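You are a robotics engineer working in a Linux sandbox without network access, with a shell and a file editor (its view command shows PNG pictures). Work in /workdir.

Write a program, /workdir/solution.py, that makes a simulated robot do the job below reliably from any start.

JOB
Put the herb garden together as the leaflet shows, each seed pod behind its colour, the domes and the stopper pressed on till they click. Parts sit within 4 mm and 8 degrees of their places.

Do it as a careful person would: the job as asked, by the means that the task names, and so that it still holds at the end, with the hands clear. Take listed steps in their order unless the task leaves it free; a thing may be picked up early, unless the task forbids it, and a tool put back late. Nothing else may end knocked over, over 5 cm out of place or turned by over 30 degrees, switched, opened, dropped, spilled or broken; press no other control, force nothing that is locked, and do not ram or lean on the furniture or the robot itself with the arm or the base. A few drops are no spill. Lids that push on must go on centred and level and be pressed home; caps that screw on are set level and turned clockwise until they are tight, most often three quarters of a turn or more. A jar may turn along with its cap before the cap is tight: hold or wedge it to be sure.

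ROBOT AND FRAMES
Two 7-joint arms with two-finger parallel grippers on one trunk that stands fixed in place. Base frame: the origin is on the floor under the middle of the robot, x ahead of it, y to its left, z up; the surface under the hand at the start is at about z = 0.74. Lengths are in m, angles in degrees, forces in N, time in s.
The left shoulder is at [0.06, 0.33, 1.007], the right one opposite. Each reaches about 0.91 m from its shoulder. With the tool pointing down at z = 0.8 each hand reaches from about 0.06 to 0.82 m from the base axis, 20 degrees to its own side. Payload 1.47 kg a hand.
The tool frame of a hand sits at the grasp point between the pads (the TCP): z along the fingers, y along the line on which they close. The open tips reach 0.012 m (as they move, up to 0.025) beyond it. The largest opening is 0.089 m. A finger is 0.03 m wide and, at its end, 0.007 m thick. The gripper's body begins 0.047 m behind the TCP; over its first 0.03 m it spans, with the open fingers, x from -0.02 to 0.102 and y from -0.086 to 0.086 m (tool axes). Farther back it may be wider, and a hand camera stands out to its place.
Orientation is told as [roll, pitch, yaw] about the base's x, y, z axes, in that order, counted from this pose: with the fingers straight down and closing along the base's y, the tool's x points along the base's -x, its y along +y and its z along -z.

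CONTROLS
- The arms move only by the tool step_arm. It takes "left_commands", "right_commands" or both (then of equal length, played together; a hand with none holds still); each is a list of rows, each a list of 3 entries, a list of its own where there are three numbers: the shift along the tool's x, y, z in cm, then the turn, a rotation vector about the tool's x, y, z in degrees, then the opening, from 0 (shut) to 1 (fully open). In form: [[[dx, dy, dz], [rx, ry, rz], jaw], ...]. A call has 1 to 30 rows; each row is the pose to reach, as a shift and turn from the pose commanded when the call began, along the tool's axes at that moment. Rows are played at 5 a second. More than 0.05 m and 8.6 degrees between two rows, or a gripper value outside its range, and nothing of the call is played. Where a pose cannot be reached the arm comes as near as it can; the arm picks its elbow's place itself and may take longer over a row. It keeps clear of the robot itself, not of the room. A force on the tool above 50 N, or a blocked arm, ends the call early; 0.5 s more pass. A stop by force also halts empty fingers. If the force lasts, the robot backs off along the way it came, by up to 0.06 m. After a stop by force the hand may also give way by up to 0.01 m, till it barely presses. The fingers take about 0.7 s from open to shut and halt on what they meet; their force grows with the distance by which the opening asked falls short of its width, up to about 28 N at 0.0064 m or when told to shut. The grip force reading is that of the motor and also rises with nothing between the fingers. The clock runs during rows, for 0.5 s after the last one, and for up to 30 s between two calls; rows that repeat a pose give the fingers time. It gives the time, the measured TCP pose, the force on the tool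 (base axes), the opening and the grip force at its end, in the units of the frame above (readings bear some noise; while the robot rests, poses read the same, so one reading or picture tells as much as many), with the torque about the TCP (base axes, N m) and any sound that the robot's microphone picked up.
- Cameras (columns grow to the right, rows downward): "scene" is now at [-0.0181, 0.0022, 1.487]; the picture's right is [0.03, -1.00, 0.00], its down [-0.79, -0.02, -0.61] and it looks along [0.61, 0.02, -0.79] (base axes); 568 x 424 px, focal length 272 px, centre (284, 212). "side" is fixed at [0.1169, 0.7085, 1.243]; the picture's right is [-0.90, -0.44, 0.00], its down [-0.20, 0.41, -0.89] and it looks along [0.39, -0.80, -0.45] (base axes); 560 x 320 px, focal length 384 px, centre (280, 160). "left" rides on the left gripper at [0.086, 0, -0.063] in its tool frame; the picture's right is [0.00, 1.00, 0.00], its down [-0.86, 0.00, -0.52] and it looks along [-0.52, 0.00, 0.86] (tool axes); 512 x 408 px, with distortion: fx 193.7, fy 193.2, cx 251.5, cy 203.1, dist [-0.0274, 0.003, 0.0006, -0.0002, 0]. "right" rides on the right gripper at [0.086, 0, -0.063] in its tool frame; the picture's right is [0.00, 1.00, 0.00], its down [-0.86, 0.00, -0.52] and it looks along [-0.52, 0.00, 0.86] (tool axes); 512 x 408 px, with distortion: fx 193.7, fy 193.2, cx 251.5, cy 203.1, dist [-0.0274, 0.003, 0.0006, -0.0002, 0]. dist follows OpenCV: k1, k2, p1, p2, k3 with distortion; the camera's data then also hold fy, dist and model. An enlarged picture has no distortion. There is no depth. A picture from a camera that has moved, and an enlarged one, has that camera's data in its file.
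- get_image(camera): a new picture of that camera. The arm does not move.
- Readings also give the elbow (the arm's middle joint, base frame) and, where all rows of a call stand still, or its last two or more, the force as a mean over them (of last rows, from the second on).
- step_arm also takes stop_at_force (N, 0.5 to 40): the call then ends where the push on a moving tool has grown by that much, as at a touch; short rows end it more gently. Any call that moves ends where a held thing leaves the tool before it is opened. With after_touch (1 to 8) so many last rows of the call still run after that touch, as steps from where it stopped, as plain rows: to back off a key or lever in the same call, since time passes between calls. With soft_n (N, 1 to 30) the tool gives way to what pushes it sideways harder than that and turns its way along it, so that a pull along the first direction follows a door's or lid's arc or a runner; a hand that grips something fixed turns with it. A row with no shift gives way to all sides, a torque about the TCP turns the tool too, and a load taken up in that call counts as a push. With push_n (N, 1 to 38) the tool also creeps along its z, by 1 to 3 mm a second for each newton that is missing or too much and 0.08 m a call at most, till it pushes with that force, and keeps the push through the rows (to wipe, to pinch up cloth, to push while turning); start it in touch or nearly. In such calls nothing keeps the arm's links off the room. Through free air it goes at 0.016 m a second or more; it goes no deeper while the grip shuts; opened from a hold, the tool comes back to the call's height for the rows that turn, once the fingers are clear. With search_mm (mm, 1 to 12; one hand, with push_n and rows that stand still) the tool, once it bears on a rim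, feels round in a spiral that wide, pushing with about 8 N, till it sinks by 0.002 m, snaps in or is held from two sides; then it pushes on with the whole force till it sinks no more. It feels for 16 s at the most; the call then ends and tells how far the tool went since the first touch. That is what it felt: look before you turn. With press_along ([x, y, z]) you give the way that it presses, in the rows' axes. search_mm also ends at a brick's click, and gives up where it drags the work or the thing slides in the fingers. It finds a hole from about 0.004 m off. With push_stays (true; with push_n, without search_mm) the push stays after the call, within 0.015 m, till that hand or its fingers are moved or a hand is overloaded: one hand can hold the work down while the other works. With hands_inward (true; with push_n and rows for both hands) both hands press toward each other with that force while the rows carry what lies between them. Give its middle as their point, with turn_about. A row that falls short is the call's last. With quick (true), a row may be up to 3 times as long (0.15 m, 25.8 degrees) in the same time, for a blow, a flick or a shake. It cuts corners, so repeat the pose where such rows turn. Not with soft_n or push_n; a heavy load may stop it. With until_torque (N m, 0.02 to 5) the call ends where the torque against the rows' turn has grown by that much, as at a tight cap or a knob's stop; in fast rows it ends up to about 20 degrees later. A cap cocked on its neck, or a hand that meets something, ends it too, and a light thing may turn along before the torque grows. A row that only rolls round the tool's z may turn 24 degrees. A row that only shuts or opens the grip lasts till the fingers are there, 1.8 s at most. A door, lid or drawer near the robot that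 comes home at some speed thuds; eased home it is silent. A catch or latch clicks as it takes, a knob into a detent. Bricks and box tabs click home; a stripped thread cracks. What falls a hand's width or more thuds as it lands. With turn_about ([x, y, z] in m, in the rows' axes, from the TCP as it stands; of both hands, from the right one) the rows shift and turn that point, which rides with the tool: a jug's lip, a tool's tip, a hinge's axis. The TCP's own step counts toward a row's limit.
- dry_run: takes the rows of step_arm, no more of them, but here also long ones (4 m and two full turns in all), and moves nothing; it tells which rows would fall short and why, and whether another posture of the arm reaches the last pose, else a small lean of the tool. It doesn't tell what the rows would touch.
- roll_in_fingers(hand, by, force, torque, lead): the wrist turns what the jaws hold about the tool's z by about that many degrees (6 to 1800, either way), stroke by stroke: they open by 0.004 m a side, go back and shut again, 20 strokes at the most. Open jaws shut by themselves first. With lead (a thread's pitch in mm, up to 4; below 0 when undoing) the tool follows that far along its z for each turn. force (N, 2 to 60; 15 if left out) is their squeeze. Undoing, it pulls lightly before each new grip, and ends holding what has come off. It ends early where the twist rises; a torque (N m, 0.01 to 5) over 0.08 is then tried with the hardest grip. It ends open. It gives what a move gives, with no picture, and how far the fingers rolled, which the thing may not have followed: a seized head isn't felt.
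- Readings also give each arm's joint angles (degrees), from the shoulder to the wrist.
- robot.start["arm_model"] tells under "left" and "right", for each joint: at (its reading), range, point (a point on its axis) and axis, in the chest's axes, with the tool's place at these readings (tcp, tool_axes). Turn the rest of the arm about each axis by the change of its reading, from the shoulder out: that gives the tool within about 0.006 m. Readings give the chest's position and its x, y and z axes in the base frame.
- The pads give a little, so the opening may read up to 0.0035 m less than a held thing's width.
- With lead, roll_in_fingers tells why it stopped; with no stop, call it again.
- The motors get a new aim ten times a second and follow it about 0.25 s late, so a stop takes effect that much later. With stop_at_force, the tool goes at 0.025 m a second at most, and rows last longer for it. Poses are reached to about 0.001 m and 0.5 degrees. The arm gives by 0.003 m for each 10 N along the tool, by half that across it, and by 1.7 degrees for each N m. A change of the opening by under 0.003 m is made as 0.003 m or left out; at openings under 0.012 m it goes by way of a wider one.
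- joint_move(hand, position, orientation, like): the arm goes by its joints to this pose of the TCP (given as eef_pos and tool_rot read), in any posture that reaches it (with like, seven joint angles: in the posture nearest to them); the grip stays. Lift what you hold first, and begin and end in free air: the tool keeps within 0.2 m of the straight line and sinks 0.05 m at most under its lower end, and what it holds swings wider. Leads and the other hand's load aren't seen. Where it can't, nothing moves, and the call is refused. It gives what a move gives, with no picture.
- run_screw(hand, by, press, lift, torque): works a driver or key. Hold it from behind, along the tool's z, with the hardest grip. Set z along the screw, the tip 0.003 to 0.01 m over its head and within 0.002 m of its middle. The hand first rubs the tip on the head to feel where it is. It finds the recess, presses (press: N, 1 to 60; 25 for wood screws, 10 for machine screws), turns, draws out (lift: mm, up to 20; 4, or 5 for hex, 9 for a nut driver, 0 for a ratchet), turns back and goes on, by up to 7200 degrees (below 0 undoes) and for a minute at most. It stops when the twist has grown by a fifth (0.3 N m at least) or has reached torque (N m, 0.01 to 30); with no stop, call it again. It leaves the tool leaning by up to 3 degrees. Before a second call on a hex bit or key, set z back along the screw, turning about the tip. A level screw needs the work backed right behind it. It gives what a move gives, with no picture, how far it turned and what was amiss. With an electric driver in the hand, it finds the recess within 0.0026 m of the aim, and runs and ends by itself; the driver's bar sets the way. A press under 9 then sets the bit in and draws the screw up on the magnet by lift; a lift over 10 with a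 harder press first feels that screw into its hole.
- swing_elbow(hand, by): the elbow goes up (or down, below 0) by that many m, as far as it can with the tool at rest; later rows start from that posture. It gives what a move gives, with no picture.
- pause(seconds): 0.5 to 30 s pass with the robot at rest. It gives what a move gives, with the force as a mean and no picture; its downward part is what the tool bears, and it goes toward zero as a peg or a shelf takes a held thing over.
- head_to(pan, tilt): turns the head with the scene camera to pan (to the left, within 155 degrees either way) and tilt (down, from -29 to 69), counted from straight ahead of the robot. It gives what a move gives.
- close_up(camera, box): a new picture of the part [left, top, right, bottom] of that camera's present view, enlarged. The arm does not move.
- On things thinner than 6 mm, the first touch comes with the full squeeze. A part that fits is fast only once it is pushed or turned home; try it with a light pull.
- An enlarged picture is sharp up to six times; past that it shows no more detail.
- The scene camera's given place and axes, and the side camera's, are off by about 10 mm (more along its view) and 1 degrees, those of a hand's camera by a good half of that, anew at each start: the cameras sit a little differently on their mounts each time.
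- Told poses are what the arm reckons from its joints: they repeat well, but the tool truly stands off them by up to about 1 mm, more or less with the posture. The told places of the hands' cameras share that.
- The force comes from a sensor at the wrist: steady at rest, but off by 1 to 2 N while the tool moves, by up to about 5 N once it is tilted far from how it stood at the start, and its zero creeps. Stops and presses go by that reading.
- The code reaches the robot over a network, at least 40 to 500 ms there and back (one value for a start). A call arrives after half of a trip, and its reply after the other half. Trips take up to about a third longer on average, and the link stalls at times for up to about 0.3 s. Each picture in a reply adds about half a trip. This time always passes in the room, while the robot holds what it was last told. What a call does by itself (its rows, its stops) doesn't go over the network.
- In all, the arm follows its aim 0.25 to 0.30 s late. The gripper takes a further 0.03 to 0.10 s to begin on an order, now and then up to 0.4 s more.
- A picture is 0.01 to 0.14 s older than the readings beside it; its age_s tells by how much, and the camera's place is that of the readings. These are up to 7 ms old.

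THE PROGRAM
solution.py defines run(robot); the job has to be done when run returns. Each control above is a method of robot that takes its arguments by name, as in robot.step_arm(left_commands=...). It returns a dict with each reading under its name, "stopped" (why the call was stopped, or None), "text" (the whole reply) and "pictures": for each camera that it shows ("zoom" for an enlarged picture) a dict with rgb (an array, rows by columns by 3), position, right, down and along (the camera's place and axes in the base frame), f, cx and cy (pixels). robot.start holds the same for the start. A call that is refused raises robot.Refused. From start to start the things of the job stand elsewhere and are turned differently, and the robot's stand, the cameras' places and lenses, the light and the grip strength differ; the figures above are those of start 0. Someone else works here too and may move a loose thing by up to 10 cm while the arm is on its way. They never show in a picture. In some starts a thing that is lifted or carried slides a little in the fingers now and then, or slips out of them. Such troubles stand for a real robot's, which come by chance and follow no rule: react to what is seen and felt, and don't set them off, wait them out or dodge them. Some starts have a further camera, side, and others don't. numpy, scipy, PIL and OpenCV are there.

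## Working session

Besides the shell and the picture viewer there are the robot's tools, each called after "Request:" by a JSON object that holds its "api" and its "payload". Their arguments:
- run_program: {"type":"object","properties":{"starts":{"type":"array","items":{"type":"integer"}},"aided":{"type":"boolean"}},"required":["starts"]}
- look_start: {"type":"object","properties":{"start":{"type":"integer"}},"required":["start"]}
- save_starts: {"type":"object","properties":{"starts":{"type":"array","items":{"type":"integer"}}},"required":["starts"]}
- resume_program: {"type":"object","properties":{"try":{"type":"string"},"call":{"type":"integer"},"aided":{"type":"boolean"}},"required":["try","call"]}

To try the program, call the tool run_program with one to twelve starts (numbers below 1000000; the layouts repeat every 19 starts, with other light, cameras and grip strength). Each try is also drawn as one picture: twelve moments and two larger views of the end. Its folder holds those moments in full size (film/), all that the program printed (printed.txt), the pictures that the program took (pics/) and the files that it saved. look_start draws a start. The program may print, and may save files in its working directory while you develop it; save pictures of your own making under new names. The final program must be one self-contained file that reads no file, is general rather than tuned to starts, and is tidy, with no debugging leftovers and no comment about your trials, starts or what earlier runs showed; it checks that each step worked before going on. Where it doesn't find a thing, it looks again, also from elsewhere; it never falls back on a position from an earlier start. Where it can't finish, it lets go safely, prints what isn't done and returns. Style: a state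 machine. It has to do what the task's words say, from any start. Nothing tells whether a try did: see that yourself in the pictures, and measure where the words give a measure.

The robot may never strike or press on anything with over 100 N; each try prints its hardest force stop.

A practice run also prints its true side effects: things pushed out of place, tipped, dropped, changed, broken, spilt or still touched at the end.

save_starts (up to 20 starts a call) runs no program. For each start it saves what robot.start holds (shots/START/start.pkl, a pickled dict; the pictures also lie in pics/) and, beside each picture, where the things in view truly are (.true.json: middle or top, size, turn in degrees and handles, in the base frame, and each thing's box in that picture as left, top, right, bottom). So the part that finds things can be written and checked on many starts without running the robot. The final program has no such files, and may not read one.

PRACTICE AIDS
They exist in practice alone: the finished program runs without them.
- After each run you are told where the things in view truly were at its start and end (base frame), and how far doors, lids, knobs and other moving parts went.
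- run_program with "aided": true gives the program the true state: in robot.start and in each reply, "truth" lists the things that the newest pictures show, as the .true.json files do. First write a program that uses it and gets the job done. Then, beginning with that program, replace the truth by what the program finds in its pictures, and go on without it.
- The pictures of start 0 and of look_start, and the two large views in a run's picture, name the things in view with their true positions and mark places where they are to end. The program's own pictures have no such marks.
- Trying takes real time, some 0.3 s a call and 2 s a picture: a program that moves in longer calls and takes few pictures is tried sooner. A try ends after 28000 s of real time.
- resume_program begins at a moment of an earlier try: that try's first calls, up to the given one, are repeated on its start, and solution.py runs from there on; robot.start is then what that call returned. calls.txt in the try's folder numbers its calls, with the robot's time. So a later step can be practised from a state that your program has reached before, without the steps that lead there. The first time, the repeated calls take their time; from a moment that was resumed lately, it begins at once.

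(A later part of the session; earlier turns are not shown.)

Request:
{"api": "run_program", "payload": {"starts": [133,146,138,139,142,143,147,165]}}

```text
start 133: the program ran to its end; ended at 1316 s after 610 calls; force stops 0; side effects: garden filter is still touched; picture: runs/044_start133/film.png
truly, at the start (base frame, m): herb garden tank middle [0.582, -0.07, 0.775], turned -90.0 degrees; filter cartridge middle [0.623, 0.33, 0.77], turned -87.0 degrees; grow deck middle [0.519, 0.191, 0.76], turned 3.0 degrees; net basket middle [0.396, 0.317, 0.766], turned -87.0 degrees; basil seed pod middle [0.388, -0.4, 0.772], turned -91.0 degrees; net basket middle [0.472, 0.321, 0.766], turned -87.0 degrees; chive seed pod middle [0.389, -0.275, 0.772], turned -91.0 degrees; net basket middle [0.548, 0.326, 0.766], turned -87.0 degrees; thyme seed pod middle [0.388, -0.337, 0.772], turned -91.0 degrees; lamp post middle [0.509, -0.484, 0.752], turned -91.0 degrees; grow lamp middle [0.54, -0.393, 0.761], turned 179.0 degrees; sprouting dome middle [0.633, -0.275, 0.761], turned -91.0 degrees; sprouting dome middle [0.556, -0.274, 0.761], turned -91.0 degrees; sprouting dome middle [0.466, -0.273, 0.761], turned -91.0 degrees; filler stopper middle [0.457, -0.429, 0.755], turned -91.0 degrees; brown parts tray middle [0.516, 0.246, 0.747], turned -87.0 degrees
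truly, at the end (base frame, m): herb garden tank middle [0.579, -0.072, 0.775], turned -87.0 degrees; filter cartridge middle [0.351, -0.45, 1.067], turned 81.0 degrees; grow deck middle [0.519, 0.191, 0.76], turned 3.0 degrees; net basket middle [0.396, 0.317, 0.766], turned -87.0 degrees; basil seed pod middle [0.388, -0.4, 0.772], turned -91.0 degrees; net basket middle [0.472, 0.321, 0.766], turned -87.0 degrees; chive seed pod middle [0.389, -0.275, 0.772], turned -91.0 degrees; net basket middle [0.548, 0.326, 0.766], turned -87.0 degrees; thyme seed pod middle [0.388, -0.337, 0.772], turned -91.0 degrees; lamp post middle [0.509, -0.484, 0.752], turned -91.0 degrees; grow lamp middle [0.54, -0.393, 0.761], turned 179.0 degrees; sprouting dome middle [0.633, -0.275, 0.761], turned -91.0 degrees; sprouting dome middle [0.556, -0.274, 0.761], turned -91.0 degrees; sprouting dome middle [0.466, -0.273, 0.761], turned -91.0 degrees; filler stopper middle [0.457, -0.429, 0.755], turned -91.0 degrees; brown parts tray middle [0.51, -0.372, 0.747], turned -91.0 degrees
[96] filter: the part sits askew
[105] filter: the part is stuck fast
[130] filter: the part is stuck fast
[167] filter: the part is stuck fast
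[195] filter: the part is stuck fast
[244] filter: the part is stuck fast
[272] filter: the part is stuck fast
[321] filter: the part is stuck fast
[326] filter: there is no clear way for the right hand
[389] filter: the part is stuck fast
[414] filter: the part is stuck fast
[463] filter: the part is stuck fast
[488] filter: the part is stuck fast
[539] filter: the part is stuck fast
[558] filter: the part is stuck fast
[607] filter: the part is stuck fast
[607] Not done: filter, deck, basil basket, chive basket, thyme basket, basil pod, chive pod, thyme pod, basil dome, chive dome, thyme dome, stopper, post, lamp

start 146: the program ran to its end; ended at 722 s after 460 calls; force stops 0; side effects: none; picture: runs/044_start146/film.png
truly, at the start (base frame, m): herb garden tank middle [0.523, -0.053, 0.775], turned 35.0 degrees; filter cartridge middle [0.648, 0.331, 0.77], turned -89.0 degrees; grow deck middle [0.537, 0.197, 0.76], turned 1.0 degrees; net basket middle [0.421, 0.329, 0.766], turned -89.0 degrees; basil seed pod middle [0.401, -0.403, 0.772], turned -88.0 degrees; net basket middle [0.497, 0.329, 0.766], turned -89.0 degrees; chive seed pod middle [0.396, -0.278, 0.772], turned -88.0 degrees; net basket middle [0.573, 0.33, 0.766], turned -89.0 degrees; thyme seed pod middle [0.398, -0.34, 0.772], turned -88.0 degrees; lamp post middle [0.526, -0.48, 0.752], turned -88.0 degrees; grow lamp middle [0.552, -0.388, 0.761], turned -178.0 degrees; sprouting dome middle [0.64, -0.265, 0.761], turned -88.0 degrees; sprouting dome middle [0.563, -0.268, 0.761], turned -88.0 degrees; sprouting dome middle [0.473, -0.272, 0.761], turned -88.0 degrees; filler stopper middle [0.472, -0.428, 0.755], turned -88.0 degrees; brown parts tray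 middle [0.537, 0.252, 0.747], turned -89.0 degrees
truly, at the end (base frame, m): herb garden tank middle [0.527, -0.05, 0.775], turned 34.0 degrees; filter cartridge middle [0.492, -0.064, 0.773], turned -133.0 degrees; grow deck middle [0.535, -0.062, 0.818], turned 34.0 degrees; net basket middle [0.602, -0.028, 0.804], turned -130.0 degrees; basil seed pod middle [0.477, -0.112, 0.814], turned -54.0 degrees; net basket middle [0.54, -0.07, 0.804], turned -133.0 degrees; chive seed pod middle [0.54, -0.069, 0.814], turned -89.0 degrees; net basket middle [0.477, -0.112, 0.804], turned -148.0 degrees; thyme seed pod middle [0.601, -0.028, 0.814], turned -53.0 degrees; lamp post middle [0.495, -0.001, 0.865], turned 34.0 degrees; grow lamp middle [0.521, -0.039, 0.948], turned 34.0 degrees; sprouting dome middle [0.602, -0.028, 0.834], turned -62.0 degrees; sprouting dome middle [0.54, -0.07, 0.834], turned -69.0 degrees; sprouting dome middle [0.477, -0.112, 0.834], turned -69.0 degrees; filler stopper middle [0.61, 0.026, 0.817], turned -76.0 degrees; brown parts tray middle [0.521, -0.368, 0.747], turned -88.0 degrees
[66] filter: the part is not where it was
[458] The herb garden is put together.

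start 138: the program ran to its end; ended at 1518 s after 873 calls; force stops 0; side effects: none; picture: runs/044_start138/film.png
truly, at the start (base frame, m): herb garden tank middle [0.534, 0.027, 0.775], turned -38.0 degrees; filter cartridge middle [0.637, 0.425, 0.77], turned -89.0 degrees; grow deck middle [0.526, 0.291, 0.76], turned 1.0 degrees; net basket middle [0.41, 0.423, 0.766], turned -89.0 degrees; basil seed pod middle [0.41, -0.305, 0.772], turned -90.0 degrees; net basket middle [0.486, 0.424, 0.766], turned -89.0 degrees; chive seed pod middle [0.41, -0.18, 0.772], turned -90.0 degrees; net basket middle [0.562, 0.425, 0.766], turned -89.0 degrees; thyme seed pod middle [0.41, -0.242, 0.772], turned -90.0 degrees; lamp post middle [0.532, -0.387, 0.752], turned -90.0 degrees; grow lamp middle [0.562, -0.296, 0.761], turned 180.0 degrees; sprouting dome middle [0.654, -0.177, 0.761], turned -90.0 degrees; sprouting dome middle [0.58, -0.168, 0.761], turned -54.0 degrees; sprouting dome middle [0.487, -0.177, 0.761], turned -90.0 degrees; filler stopper middle [0.48, -0.333, 0.755], turned -90.0 degrees; brown parts tray middle [0.532, -0.275, 0.747], turned -90.0 degrees
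truly, at the end (base frame, m): herb garden tank middle [0.543, 0.03, 0.775], turned -37.0 degrees; filter cartridge middle [0.519, 0.059, 0.773], turned 150.0 degrees; grow deck middle [0.535, 0.019, 0.818], turned -37.0 degrees; net basket middle [0.588, -0.035, 0.804], turned -143.0 degrees; basil seed pod middle [0.47, 0.056, 0.814], turned -50.0 degrees; net basket middle [0.47, 0.056, 0.804], turned -107.0 degrees; chive seed pod middle [0.528, 0.01, 0.814], turned -96.0 degrees; net basket middle [0.528, 0.01, 0.804], turned -122.0 degrees; thyme seed pod middle [0.588, -0.035, 0.814], turned -65.0 degrees; lamp post middle [0.579, 0.077, 0.865], turned -37.0 degrees; grow lamp middle [0.551, 0.039, 0.948], turned -37.0 degrees; sprouting dome middle [0.528, 0.01, 0.834], turned -65.0 degrees; sprouting dome middle [0.588, -0.035, 0.834], turned -47.0 degrees; sprouting dome middle [0.47, 0.056, 0.834], turned -65.0 degrees; filler stopper middle [0.643, -0.025, 0.817], turned -8.0 degrees; brown parts tray middle [0.525, 0.346, 0.747], turned -89.0 degrees
[141] basil basket: the part is not where it was
[416] call 416 step_arm heard None stopped stopped in row 4 (right hand): the held thing left the tool; the commanded pose is now the measured one
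[416] post: the part slipped out of the fingers
[454] post: the fingers met something on their way down
[476] post: the fingers met something on their way down
[511] post: the fingers met something on their way down
[533] post: the fingers met something on their way down
[580] post: the fingers met something on their way down
[602] post: the fingers met something on their way down
[649] post: the fingers met something on their way down
[674] post: the fingers did not close on the part
[723] post: the fingers did not close on the part
[749] post: the part is stuck fast
[800] post: the part is stuck fast
[827] refused joint_move it found no way there; nothing moved
[827] refused joint_move it found no way there; nothing moved
[869] The herb garden is put together.

start 139: the program ran to its end; ended at 805 s after 455 calls; force stops 0; side effects: none; picture: runs/044_start139/film.png
truly, at the start (base frame, m): herb garden tank middle [0.546, -0.108, 0.775], turned -12.0 degrees; filter cartridge middle [0.634, 0.275, 0.77], turned -90.0 degrees; grow deck middle [0.521, 0.143, 0.76], turned 0.0 degrees; net basket middle [0.407, 0.276, 0.766], turned -90.0 degrees; basil seed pod middle [0.387, -0.413, 0.772], turned -88.0 degrees; net basket middle [0.483, 0.276, 0.766], turned -90.0 degrees; chive seed pod middle [0.383, -0.288, 0.772], turned -88.0 degrees; net basket middle [0.559, 0.276, 0.766], turned -90.0 degrees; thyme seed pod middle [0.385, -0.35, 0.772], turned -88.0 degrees; lamp post middle [0.511, -0.491, 0.752], turned -88.0 degrees; grow lamp middle [0.539, -0.399, 0.761], turned -178.0 degrees; sprouting dome middle [0.627, -0.278, 0.761], turned -88.0 degrees; sprouting dome middle [0.55, -0.28, 0.761], turned -88.0 degrees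; sprouting dome middle [0.46, -0.283, 0.761], turned -88.0 degrees; filler stopper middle [0.458, -0.439, 0.755], turned -88.0 degrees; brown parts tray middle [0.508, -0.38, 0.747], turned -88.0 degrees
truly, at the end (base frame, m): herb garden tank middle [0.555, -0.107, 0.775], turned -12.0 degrees; filter cartridge middle [0.521, -0.092, 0.773], turned -177.0 degrees; grow deck middle [0.552, -0.121, 0.818], turned -12.0 degrees; net basket middle [0.549, -0.131, 0.804], turned 139.0 degrees; basil seed pod middle [0.476, -0.116, 0.814], turned -54.0 degrees; net basket middle [0.476, -0.116, 0.804], turned -101.0 degrees; chive seed pod middle [0.549, -0.13, 0.814], turned -10.0 degrees; net basket middle [0.623, -0.147, 0.804], turned -117.0 degrees; thyme seed pod middle [0.623, -0.146, 0.814], turned -41.0 degrees; lamp post middle [0.567, -0.05, 0.865], turned -12.0 degrees; grow lamp middle [0.558, -0.095, 0.948], turned -12.0 degrees; sprouting dome middle [0.623, -0.147, 0.834], turned -70.0 degrees; sprouting dome middle [0.549, -0.131, 0.834], turned -70.0 degrees; sprouting dome middle [0.476, -0.116, 0.834], turned -71.0 degrees; filler stopper middle [0.668, -0.113, 0.817], turned -101.0 degrees; brown parts tray middle [0.508, -0.38, 0.747], turned -88.0 degrees
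[141] basil basket: the part is not where it was
[453] The herb garden is put together.

start 142: the program ran to its end; ended at 698 s after 433 calls; force stops 0; side effects: none; picture: runs/044_start142/film.png
truly, at the start (base frame, m): herb garden tank middle [0.549, 0.069, 0.775], turned -16.0 degrees; filter cartridge middle [0.702, 0.443, 0.77], turned -90.0 degrees; grow deck middle [0.589, 0.311, 0.76], turned 0.0 degrees; net basket middle [0.475, 0.445, 0.766], turned -90.0 degrees; basil seed pod middle [0.467, -0.292, 0.772], turned -89.0 degrees; net basket middle [0.551, 0.444, 0.766], turned -90.0 degrees; chive seed pod middle [0.464, -0.167, 0.772], turned -89.0 degrees; net basket middle [0.627, 0.444, 0.766], turned -90.0 degrees; thyme seed pod middle [0.465, -0.229, 0.772], turned -89.0 degrees; lamp post middle [0.59, -0.372, 0.752], turned -89.0 degrees; grow lamp middle [0.618, -0.28, 0.761], turned -179.0 degrees; sprouting dome middle [0.708, -0.16, 0.761], turned -89.0 degrees; sprouting dome middle [0.631, -0.161, 0.761], turned -89.0 degrees; sprouting dome middle [0.558, -0.163, 0.761], turned -72.0 degrees; filler stopper middle [0.537, -0.319, 0.755], turned -89.0 degrees; brown parts tray middle [0.588, -0.26, 0.747], turned -89.0 degrees
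truly, at the end (base frame, m): herb garden tank middle [0.557, 0.072, 0.775], turned -14.0 degrees; filter cartridge middle [0.524, 0.089, 0.773], turned -104.0 degrees; grow deck middle [0.554, 0.059, 0.818], turned -14.0 degrees; net basket middle [0.478, 0.067, 0.804], turned -105.0 degrees; basil seed pod middle [0.477, 0.067, 0.814], turned -14.0 degrees; net basket middle [0.55, 0.049, 0.804], turned -180.0 degrees; chive seed pod middle [0.55, 0.048, 0.814], turned -90.0 degrees; net basket middle [0.623, 0.031, 0.804], turned -121.0 degrees; thyme seed pod middle [0.624, 0.031, 0.814], turned -59.0 degrees; lamp post middle [0.572, 0.129, 0.865], turned 166.0 degrees; grow lamp middle [0.562, 0.083, 0.948], turned -14.0 degrees; sprouting dome middle [0.623, 0.031, 0.834], turned -74.0 degrees; sprouting dome middle [0.478, 0.067, 0.834], turned -59.0 degrees; sprouting dome middle [0.55, 0.049, 0.834], turned -57.0 degrees; filler stopper middle [0.67, 0.061, 0.817], turned -149.0 degrees; brown parts tray middle [0.589, 0.366, 0.747], turned -90.0 degrees
[385] refused joint_move it found no way there; nothing moved
[385] refused joint_move it found no way there; nothing moved
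[385] refused joint_move it found no way there; nothing moved
[428] The herb garden is put together.

start 143: the program ran to its end; ended at 696 s after 444 calls; force stops 0; side effects: none; picture: runs/044_start143/film.png
truly, at the start (base frame, m): herb garden tank middle [0.524, -0.078, 0.775], turned 10.0 degrees; filter cartridge middle [0.642, 0.295, 0.77], turned -93.0 degrees; grow deck middle [0.523, 0.168, 0.76], turned -3.0 degrees; net basket middle [0.415, 0.307, 0.766], turned -93.0 degrees; basil seed pod middle [0.398, -0.417, 0.772], turned -89.0 degrees; net basket middle [0.491, 0.303, 0.766], turned -93.0 degrees; chive seed pod middle [0.395, -0.292, 0.772], turned -89.0 degrees; net basket middle [0.567, 0.299, 0.766], turned -93.0 degrees; thyme seed pod middle [0.396, -0.354, 0.772], turned -89.0 degrees; lamp post middle [0.522, -0.497, 0.752], turned -89.0 degrees; grow lamp middle [0.55, -0.405, 0.761], turned -179.0 degrees; sprouting dome middle [0.655, -0.301, 0.761], turned -3.0 degrees; sprouting dome middle [0.562, -0.286, 0.761], turned -89.0 degrees; sprouting dome middle [0.472, -0.288, 0.761], turned -89.0 degrees; filler stopper middle [0.468, -0.444, 0.755], turned -89.0 degrees; brown parts tray middle [0.526, 0.223, 0.747], turned -93.0 degrees
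truly, at the end (base frame, m): herb garden tank middle [0.527, -0.075, 0.775], turned 10.0 degrees; filter cartridge middle [0.49, -0.074, 0.773], turned -144.0 degrees; grow deck middle [0.529, -0.09, 0.818], turned 10.0 degrees; net basket middle [0.604, -0.087, 0.804], turned 156.0 degrees; basil seed pod middle [0.456, -0.112, 0.814], turned -80.0 degrees; net basket middle [0.53, -0.1, 0.804], turned -144.0 degrees; chive seed pod middle [0.53, -0.099, 0.814], turned -64.0 degrees; net basket middle [0.456, -0.112, 0.804], turned -160.0 degrees; thyme seed pod middle [0.604, -0.086, 0.814], turned -42.0 degrees; lamp post middle [0.518, -0.017, 0.865], turned 10.0 degrees; grow lamp middle [0.526, -0.063, 0.948], turned 10.0 degrees; sprouting dome middle [0.604, -0.087, 0.834], turned 25.0 degrees; sprouting dome middle [0.456, -0.112, 0.834], turned -64.0 degrees; sprouting dome middle [0.53, -0.1, 0.834], turned -64.0 degrees; filler stopper middle [0.634, -0.04, 0.817], turned -94.0 degrees; brown parts tray middle [0.519, -0.385, 0.747], turned -89.0 degrees
[315] thyme dome: the part is not where it was
[442] The herb garden is put together.

start 147: the program ran to its end; ended at 842 s after 473 calls; force stops 0; side effects: none; picture: runs/044_start147/film.png
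truly, at the start (base frame, m): herb garden tank middle [0.665, 0.029, 0.775], turned -162.0 degrees; filter cartridge middle [0.735, 0.431, 0.77], turned -87.0 degrees; grow deck middle [0.63, 0.292, 0.76], turned 3.0 degrees; net basket middle [0.508, 0.418, 0.766], turned -87.0 degrees; basil seed pod middle [0.491, -0.283, 0.772], turned -94.0 degrees; net basket middle [0.584, 0.423, 0.766], turned -87.0 degrees; chive seed pod middle [0.499, -0.158, 0.772], turned -94.0 degrees; net basket middle [0.66, 0.427, 0.766], turned -87.0 degrees; thyme seed pod middle [0.495, -0.22, 0.772], turned -94.0 degrees; lamp post middle [0.607, -0.373, 0.752], turned -94.0 degrees; grow lamp middle [0.643, -0.284, 0.761], turned 176.0 degrees; sprouting dome middle [0.743, -0.172, 0.761], turned -94.0 degrees; sprouting dome middle [0.666, -0.166, 0.761], turned -94.0 degrees; sprouting dome middle [0.576, -0.16, 0.761], turned -94.0 degrees; filler stopper middle [0.559, -0.315, 0.755], turned -94.0 degrees; brown parts tray middle [0.615, -0.261, 0.747], turned -94.0 degrees
truly, at the end (base frame, m): herb garden tank middle [0.672, 0.029, 0.775], turned -162.0 degrees; filter cartridge middle [0.711, 0.032, 0.773], turned -159.0 degrees; grow deck middle [0.667, 0.041, 0.818], turned -162.0 degrees; net basket middle [0.592, 0.028, 0.804], turned -129.0 degrees; basil seed pod middle [0.734, 0.074, 0.814], turned -59.0 degrees; net basket middle [0.735, 0.074, 0.804], turned -129.0 degrees; chive seed pod middle [0.663, 0.05, 0.814], turned -75.0 degrees; net basket middle [0.664, 0.05, 0.804], turned -117.0 degrees; thyme seed pod middle [0.593, 0.028, 0.814], turned -76.0 degrees; lamp post middle [0.69, -0.027, 0.865], turned -162.0 degrees; grow lamp middle [0.676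, 0.017, 0.948], turned -162.0 degrees; sprouting dome middle [0.664, 0.05, 0.834], turned -76.0 degrees; sprouting dome middle [0.592, 0.028, 0.834], turned -75.0 degrees; sprouting dome middle [0.735, 0.074, 0.834], turned -76.0 degrees; filler stopper middle [0.57, -0.022, 0.817], turned 44.0 degrees
[99] deck: the fingers met something on their way down
[201] thyme basket: no hand can take the part to its place
[429] refused joint_move it found no way there; nothing moved
[470] The herb garden is put together.

start 165: the program ran to its end; ended at 801 s after 432 calls; force stops 0; side effects: none; picture: runs/044_start165/film.png
truly, at the start (base frame, m): herb garden tank middle [0.523, -0.053, 0.775], turned 35.0 degrees; filter cartridge middle [0.648, 0.331, 0.77], turned -89.0 degrees; grow deck middle [0.537, 0.197, 0.76], turned 1.0 degrees; net basket middle [0.421, 0.329, 0.766], turned -89.0 degrees; basil seed pod middle [0.401, -0.403, 0.772], turned -88.0 degrees; net basket middle [0.497, 0.33, 0.766], turned -89.0 degrees; chive seed pod middle [0.396, -0.278, 0.772], turned -88.0 degrees; net basket middle [0.573, 0.33, 0.766], turned -89.0 degrees; thyme seed pod middle [0.398, -0.34, 0.772], turned -88.0 degrees; lamp post middle [0.526, -0.48, 0.752], turned -88.0 degrees; grow lamp middle [0.552, -0.388, 0.761], turned -178.0 degrees; sprouting dome middle [0.64, -0.265, 0.761], turned -88.0 degrees; sprouting dome middle [0.563, -0.268, 0.761], turned -88.0 degrees; sprouting dome middle [0.473, -0.272, 0.761], turned -88.0 degrees; filler stopper middle [0.472, -0.428, 0.755], turned -88.0 degrees; brown parts tray middle [0.522, -0.368, 0.747], turned -88.0 degrees
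truly, at the end (base frame, m): herb garden tank middle [0.528, -0.048, 0.775], turned 34.0 degrees; filter cartridge middle [0.493, -0.062, 0.773], turned -145.0 degrees; grow deck middle [0.535, -0.059, 0.818], turned 34.0 degrees; net basket middle [0.602, -0.025, 0.804], turned -130.0 degrees; basil seed pod middle [0.477, -0.109, 0.814], turned -55.0 degrees; net basket middle [0.541, -0.067, 0.804], turned -132.0 degrees; chive seed pod middle [0.54, -0.067, 0.814], turned -69.0 degrees; net basket middle [0.477, -0.109, 0.804], turned -147.0 degrees; thyme seed pod middle [0.602, -0.025, 0.814], turned -53.0 degrees; lamp post middle [0.495, 0.001, 0.865], turned 34.0 degrees; grow lamp middle [0.521, -0.037, 0.948], turned 34.0 degrees; sprouting dome middle [0.602, -0.025, 0.834], turned -69.0 degrees; sprouting dome middle [0.541, -0.067, 0.834], turned -69.0 degrees; sprouting dome middle [0.477, -0.109, 0.834], turned -62.0 degrees; filler stopper middle [0.61, 0.029, 0.817], turned -83.0 degrees; brown parts tray middle [0.522, -0.368, 0.747], turned -88.0 degrees
[430] The herb garden is put together.
```

```bash
cd /workdir; cp dev/core.py solution.py; sed -n '/== filter/,$p' runs/044_start133/log.txt | grep -v "survey  \|stock\|search  " | cut -c1-150 | head -64; grep "lift" runs/044_start133/log.txt | cut -c1-80 | tr '\n' '|'; tail -12 runs/044_start133/log.txt | cut -c1-150
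```

```text
  == filter left at [621.12 329.   767.76] heading 0 lean 0
    64 approach FILTER  q0.60 n222 d[-0.1   1.41 -3.21  0.    0.    0.  ]
    64 approach FILTER  q0.65 n221 d[-0.51  1.51 -3.72  0.21  0.37  0.  ]
    64 approach FILTER  q0.59 n222 d[-0.11  1.41 -3.21 -0.    0.    0.  ]
    66 grasp    lower False -> -0.6 F[ 0.4  0.  -0.3]
    67 grasp    FILTER  q0.60 n206 d[-0.18 -0.02 -0.05  0.    0.    0.  ]
    67 grasp    FILTER  q0.62 n206 d[-0.23  0.04  0.02  0.13  0.33  0.  ]
    67 grasp    FILTER  q0.60 n206 d[-0.19 -0.01 -0.06  0.    0.    0.  ]
    70 grasp    lift True dF[-0.7  0.  -0.4]
    call 70 width 32.0
    call 73 place heading 180 lean -0 [  34.   40.    1.   80.   -1.   60. -146.]
    74 align    FILTER  q0.76 n174 d[ 1.41 -0.55 -0.31  0.17  0.09 -0.  ]
    74 align    FILTER  q0.77 n174 d[ 1.43 -0.54 -0.28  0.27  0.13 -0.  ]
    74 align    TANK    q0.41 n248 d[-3.91  0.61 -0.01  0.    0.    0.14]
    77 align    FILTER  q0.85 n207 d[-0.4   0.33 -0.05  0.07 -0.08  0.  ]
    77 align    FILTER  q0.86 n207 d[-0.7   0.3  -0.45  0.14 -0.28  0.  ]
    77 align    TANK    q0.49 n477 d[-0.23 -2.33 -0.71  0.    0.   -2.09]
    79 align    FILTER  q0.83 n211 d[-0.09 -0.13  0.2  -0.02 -0.04  0.  ]
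    79 align    FILTER  q0.83 n212 d[-0.34 -0.16 -0.13 -0.01 -0.2  -0.01]
    79 align    TANK    q0.49 n740 d[ 0.18 -2.42 -1.11 -0.    0.   -1.98]
    81 align    FILTER  q0.82 n211 d[ 0.16 -0.21 -0.46 -0.01 -0.02 -0.  ]
    81 align    FILTER  q0.83 n210 d[ 0.   -0.22 -0.66  0.01 -0.12 -0.  ]
    81 align    TANK    q0.50 n1014 d[-0.11 -2.55 -1.03 -0.    0.   -2.06]
    83 insert   lower True -> 8.1 F[ 0.4 -0.4 -0.4]
    85 insert   press 18 idle[ 0.2  0.  -0.5] moved[-0.5 -0.7 -3.6] F[ 2.  -0.5  0.5]
    88 check    FILTER  q0.76 n235 d[ 0.44 -0.22 -2.33 -0.23 -0.51  0.  ]
    88 check    FILTER  q0.77 n236 d[ 0.74 -0.21 -2.63 -0.22 -0.67  0.  ]
[88 187s cpu42] press
    91 press    lower True -> 7.2 F[ 0.3 -0.3  0.2]
    93 press    press 30 idle[ 0.5 -0.2 -0.2] moved[ 0.3  0.3 -1.9] F[ 0.1 -0.3  1. ]
    96 check    FILTER  q0.66 n237 d[-0.16  0.43 -3.59  1.67  0.32  0.  ]
    96 check    FILTER  q0.63 n226 d[ 1.94 -1.62 -5.06 -0.67 -1.09  0.  ]
filter: the part sits askew
[96 201s cpu42] recover
[96 201s cpu42] choose
  == filter left at [589.95 -33.29 768.37] heading 178 lean 0
    99 approach FILTER  q0.62 n198 d[-0.19  0.23 -0.59  0.    0.    0.  ]
    99 approach FILTER  q0.75 n193 d[ 0.32  1.6  -1.82  1.44 -1.    0.  ]
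    99 approach FILTER  q0.60 n198 d[-0.19  0.27 -0.7   0.    0.    0.  ]
    101 grasp    lower False -> -0.3 F[ 0.6 -0.3  0.1]
    102 grasp    FILTER  q0.61 n172 d[-0.06  0.01 -0.12  0.    0.   -0.  ]
    102 grasp    FILTER  q0.74 n177 d[ 0.42  1.19 -0.59  1.17 -0.88  0.  ]
    102 grasp    FILTER  q0.60 n173 d[-0.06  0.03 -0.13  0.    0.    0.  ]
    105 grasp    lift False dF[-0.2  0.1 -2.2]
filter: the part is stuck fast
[105 216s cpu43] recover
[121 245s cpu55] choose
  == filter right at [590.93 -33.95 773.23] heading 11 lean -1
    124 approach FILTER  q0.69 n202 d[-0.37 -0.46  0.    0.    0.    0.  ]
    124 approach FILTER  q0.72 n197 d[ 0.04 -0.32 -0.1   0.27 -0.88  0.  ]
    124 approach FILTER  q0.70 n203 d[-0.37 -0.46 -0.01  0.    0.    0.  ]
    126 grasp    lower False -> 0.0 F[ 0.3  0.3 -0.4]
    127 grasp    FILTER  q0.74 n148 d[-0.48 -0.03  0.14  0.    0.    0.  ]
    127 grasp    FILTER  q0.76 n148 d[ 0.1   0.14  0.42  0.13 -0.58 -0.  ]
    127 grasp    FILTER  q0.73 n148 d[-0.47 -0.03  0.16  0.    0.    0.  ]
    130 grasp    lift False dF[ 0.1  0.3 -2. ]
filter: the part is stuck fast
[130 274s cpu56] recover
[132 278s cpu56] survey
[158 320s cpu66] choose
  == filter left at [590.   -34.28 773.37] heading -154 lean 11
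    161 approach FILTER  q0.50 n193 d[-2.32 -0.49 -1.36  0.    0.    0.  ]
    161 approach FILTER  q0.68 n203 d[ 0.38  1.1  -5.86  1.49 -2.39 -0.  ]
    161 approach FILTER  q0.50 n194 d[-2.38 -0.53 -1.22  0.    0.    0.  ]
    70 grasp    lift True dF[-0.7  0.  -0.4]|    105 grasp    lift False dF[-0.2  0.1 -2.2]|    130 grasp    lift False dF[ 0.1  0.3 -2. ]|    167 grasp    lift False dF[-0.7  0.4 -1.9]|    195 grasp    lift False dF[-0.2  0.3 -2.4]|    244 grasp    lift False dF[ 0.   0.2 -2.2]|    272 grasp    lift False dF[-0.1 -0.2 -0.1]|    321 grasp    lift False dF[ 0.1  0.5 -1.5]|    389 grasp    lift False dF[ 0.1  0.1 -2.6]|    414 grasp    lift False dF[ 0.1  0.4 -1.5]|    463 grasp    lift False dF[ 0.4  0.7 -2.9]|    488 grasp    lift False dF[-1.3 -0.4  0.3]|    539 grasp    lift False dF[ 0.   0.2 -2.5]|    558 grasp    lift False dF[ 0.6 -0.1 -1.5]|    607 grasp    lift False dF[-0.4  0.9 -2.6]|  == filter right at [592.82 -37.37 768.97] heading 14 lean 1
    601 approach FILTER  q0.47 n205 d[0.17 1.36 3.49 0.   0.   0.  ]
    601 approach FILTER  q0.70 n208 d[-0.05  1.04  5.55  1.2  -0.2  -0.  ]
    601 approach FILTER  q0.46 n206 d[ 0.2   1.45  3.29 -0.    0.    0.  ]
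    603 grasp    lower False -> -0.4 F[ 0.6 -0.6  0.2]
    604 grasp    FILTER  q0.79 n151 d[ 0.06 -0.12  0.62  0.    0.    0.  ]
    604 grasp    FILTER  q0.81 n150 d[-0.04  0.25  0.43  0.4  -0.03  0.  ]
    604 grasp    FILTER  q0.79 n150 d[ 0.05 -0.07  0.58  0.    0.    0.  ]
    607 grasp    lift False dF[-0.4  0.9 -2.6]
filter: the part is stuck fast
[607 1310s cpu264] finish
Not done: filter, deck, basil basket, chive basket, thyme basket, basil pod, chive pod, thyme pod, basil dome, chive dome, thyme dome, stopper, post, 
```

```bash
cd /workdir; sed -n '/== post/,/== lamp/p' runs/044_start138/log.txt | grep "==\|lower\|lift\|^post\|width\|POST" | grep -v "survey" | awk '/POST/{ if ($1==last) next; last=$1} {print}' | cut -c1-110 | head -75
```

```text
  == post right at [ 531.61 -387.62  752.  ] heading -0 lean 45
    409 approach POST    q0.76 n141 d[-0.93  0.77  0.    0.    0.    0.25]
    411 grasp    lower False -> -0.2 F[-0.5 -0.4 -1. ]
    412 grasp    POST    q0.82 n129 d[-1.15 -0.11  0.    0.    0.    0.11]
    415 grasp    lift True dF[-0.2 -0.1 -1. ]
    call 415 width 24.1
post: the part slipped out of the fingers
  == post right at [ 526.7  -399.55  756.71] heading -2 lean 40
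    452 approach POST    q0.82 n119 d[-0.79 -0.14  0.    0.    0.   -0.09]
    454 grasp    lower True -> 5.4 F[-0.6 -0.4 -0.3]
post: the fingers met something on their way down
  == post right at [ 526.65 -399.68  756.81] heading 178 lean 35
    474 approach POST    q0.82 n151 d[-0.32 -0.    0.    0.    0.    0.17]
    476 grasp    lower True -> 4.7 F[0.7 0.5 1. ]
post: the fingers met something on their way down
  == post right at [ 526.34 -399.67  756.81] heading -2 lean 40
    509 approach POST    q0.83 n137 d[-1.17  0.06  0.    0.    0.   -0.21]
    511 grasp    lower True -> 5.1 F[-1.  -0.5  0.5]
post: the fingers met something on their way down
  == post right at [ 527.03 -399.63  756.83] heading 178 lean 35
    531 approach POST    q0.82 n151 d[-0.73 -0.3   0.    0.    0.    0.17]
    533 grasp    lower True -> 4.6 F[0.5 0.1 1. ]
post: the fingers met something on their way down
  == post right at [ 526.28 -399.9   756.83] heading -2 lean 35
    578 approach POST    q0.80 n137 d[-1.25 -0.01  0.    0.    0.   -0.23]
    580 grasp    lower True -> 4.3 F[-0.6  0.   0.1]
post: the fingers met something on their way down
  == post right at [ 527.07 -400.21  756.75] heading -2 lean 35
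    600 approach POST    q0.90 n151 d[-0.94  0.31  0.    0.    0.   -0.02]
    602 grasp    lower True -> 3.3 F[-0.5 -0.1 -0.3]
post: the fingers met something on their way down
  == post right at [ 528.   -400.56  756.75] heading -2 lean 65
    647 approach POST    q0.87 n140 d[-0.56 -0.52  0.    0.    0.    0.1 ]
    649 grasp    lower True -> 3.8 F[-0.8 -0.3 -0.8]
post: the fingers met something on their way down
  == post right at [ 527.31 -401.08  756.57] heading 178 lean 44
    670 approach POST    q0.89 n106 d[ 0.36 -0.3   0.    0.    0.    0.03]
    672 grasp    lower False -> 0.3 F[0.8 0.1 0.8]
    673 grasp    POST    q0.79 n123 d[-1.64  0.05  0.    0.    0.    0.04]
post: the fingers did not close on the part
  == post right at [ 526.02 -401.29  756.57] heading -2 lean 30
    719 approach POST    q0.72 n151 d[-2.43  1.88  0.    0.    0.    1.69]
    721 grasp    lower False -> -0.0 F[-0.3  0.2 -0.4]
    722 grasp    POST    q0.77 n126 d[-0.67  0.3   0.    0.    0.   -0.04]
post: the fingers did not close on the part
  == post right at [ 527.6  -402.55  756.2 ] heading -0 lean 65
    743 approach POST    q0.91 n142 d[-2.   -0.12  0.    0.    0.    0.04]
    745 grasp    lower False -> -0.3 F[-0.6 -0.1 -0.7]
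    746 grasp    POST    q0.83 n125 d[-0.14  0.14  0.    0.    0.    0.06]
    749 grasp    lift False dF[-0.2 -0.4 -1.6]
post: the part is stuck fast
  == post right at [ 529.73 -402.58  756.2 ] heading -180 lean 45
    794 approach POST    q0.82 n136 d[-3.33  1.22  0.    0.    0.   -0.09]
    796 grasp    lower False -> -0.2 F[0.9 0.6 0.8]
    797 grasp    POST    q0.66 n123 d[-0.59 -0.24  0.    0.    0.   -0.14]
    800 grasp    lift False dF[-0.2 -0.4 -1.5]
post: the part is stuck fast
  == post right at [ 526.93 -402.92  757.82] heading -0 lean 57
    820 approach POST    q0.55 n111 d[-0.48  0.02  0.    0.    0.   -0.88]
    822 grasp    lower False -> 0.0 F[-0.6 -0.1 -0.7]
    823 grasp    POST    q0.52 n123 d[-0.08  0.42  0.    0.    0.    0.86]
    826 grasp    lift True dF[-0.3  0.2 -0.6]
    call 826 width 15.8
    832 feel     POST    q0.63 n113 d[ 0.    0.55 -0.44 -0.14 -0.    0.02]
    834 feel     lower True -> 13.6 F[ 0.3  0.2 -0.3]
    837 align    POST    q0.59 n113 d[ 0.    0.32  2.8  -0.13  0.    0.01]
    840 align    POST    q0.68 n165 d[ 0.   -0.11  0.16 -0.05  0.    0.02]
    842 insert   lower True -> 10.1 F[ 0.3  0.8 -0.1]
    845 check    POST    q0.79 n124 d[ 0.76 -0.45  0.09  0.59  0.74 -0.33]
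  == lamp right at [ 561.7  -296.92  762.53] heading -0 lean -20
```

```bash
cd /workdir; wc -l dev/p*.py dev/kin.py dev/core.py
```

```text
   105 dev/p1_geom.py
   105 dev/p2_shape.py
    66 dev/p2b_parts.py
   190 dev/p2c_kinds.py
   192 dev/p3_vision.py
   245 dev/p3b_find.py
   115 dev/p4_hand.py
   121 dev/p5_plan.py
    93 dev/p5b_scene.py
   478 dev/p6_machine.py
    64 dev/kin.py
  1774 dev/core.py
  3548 total
```

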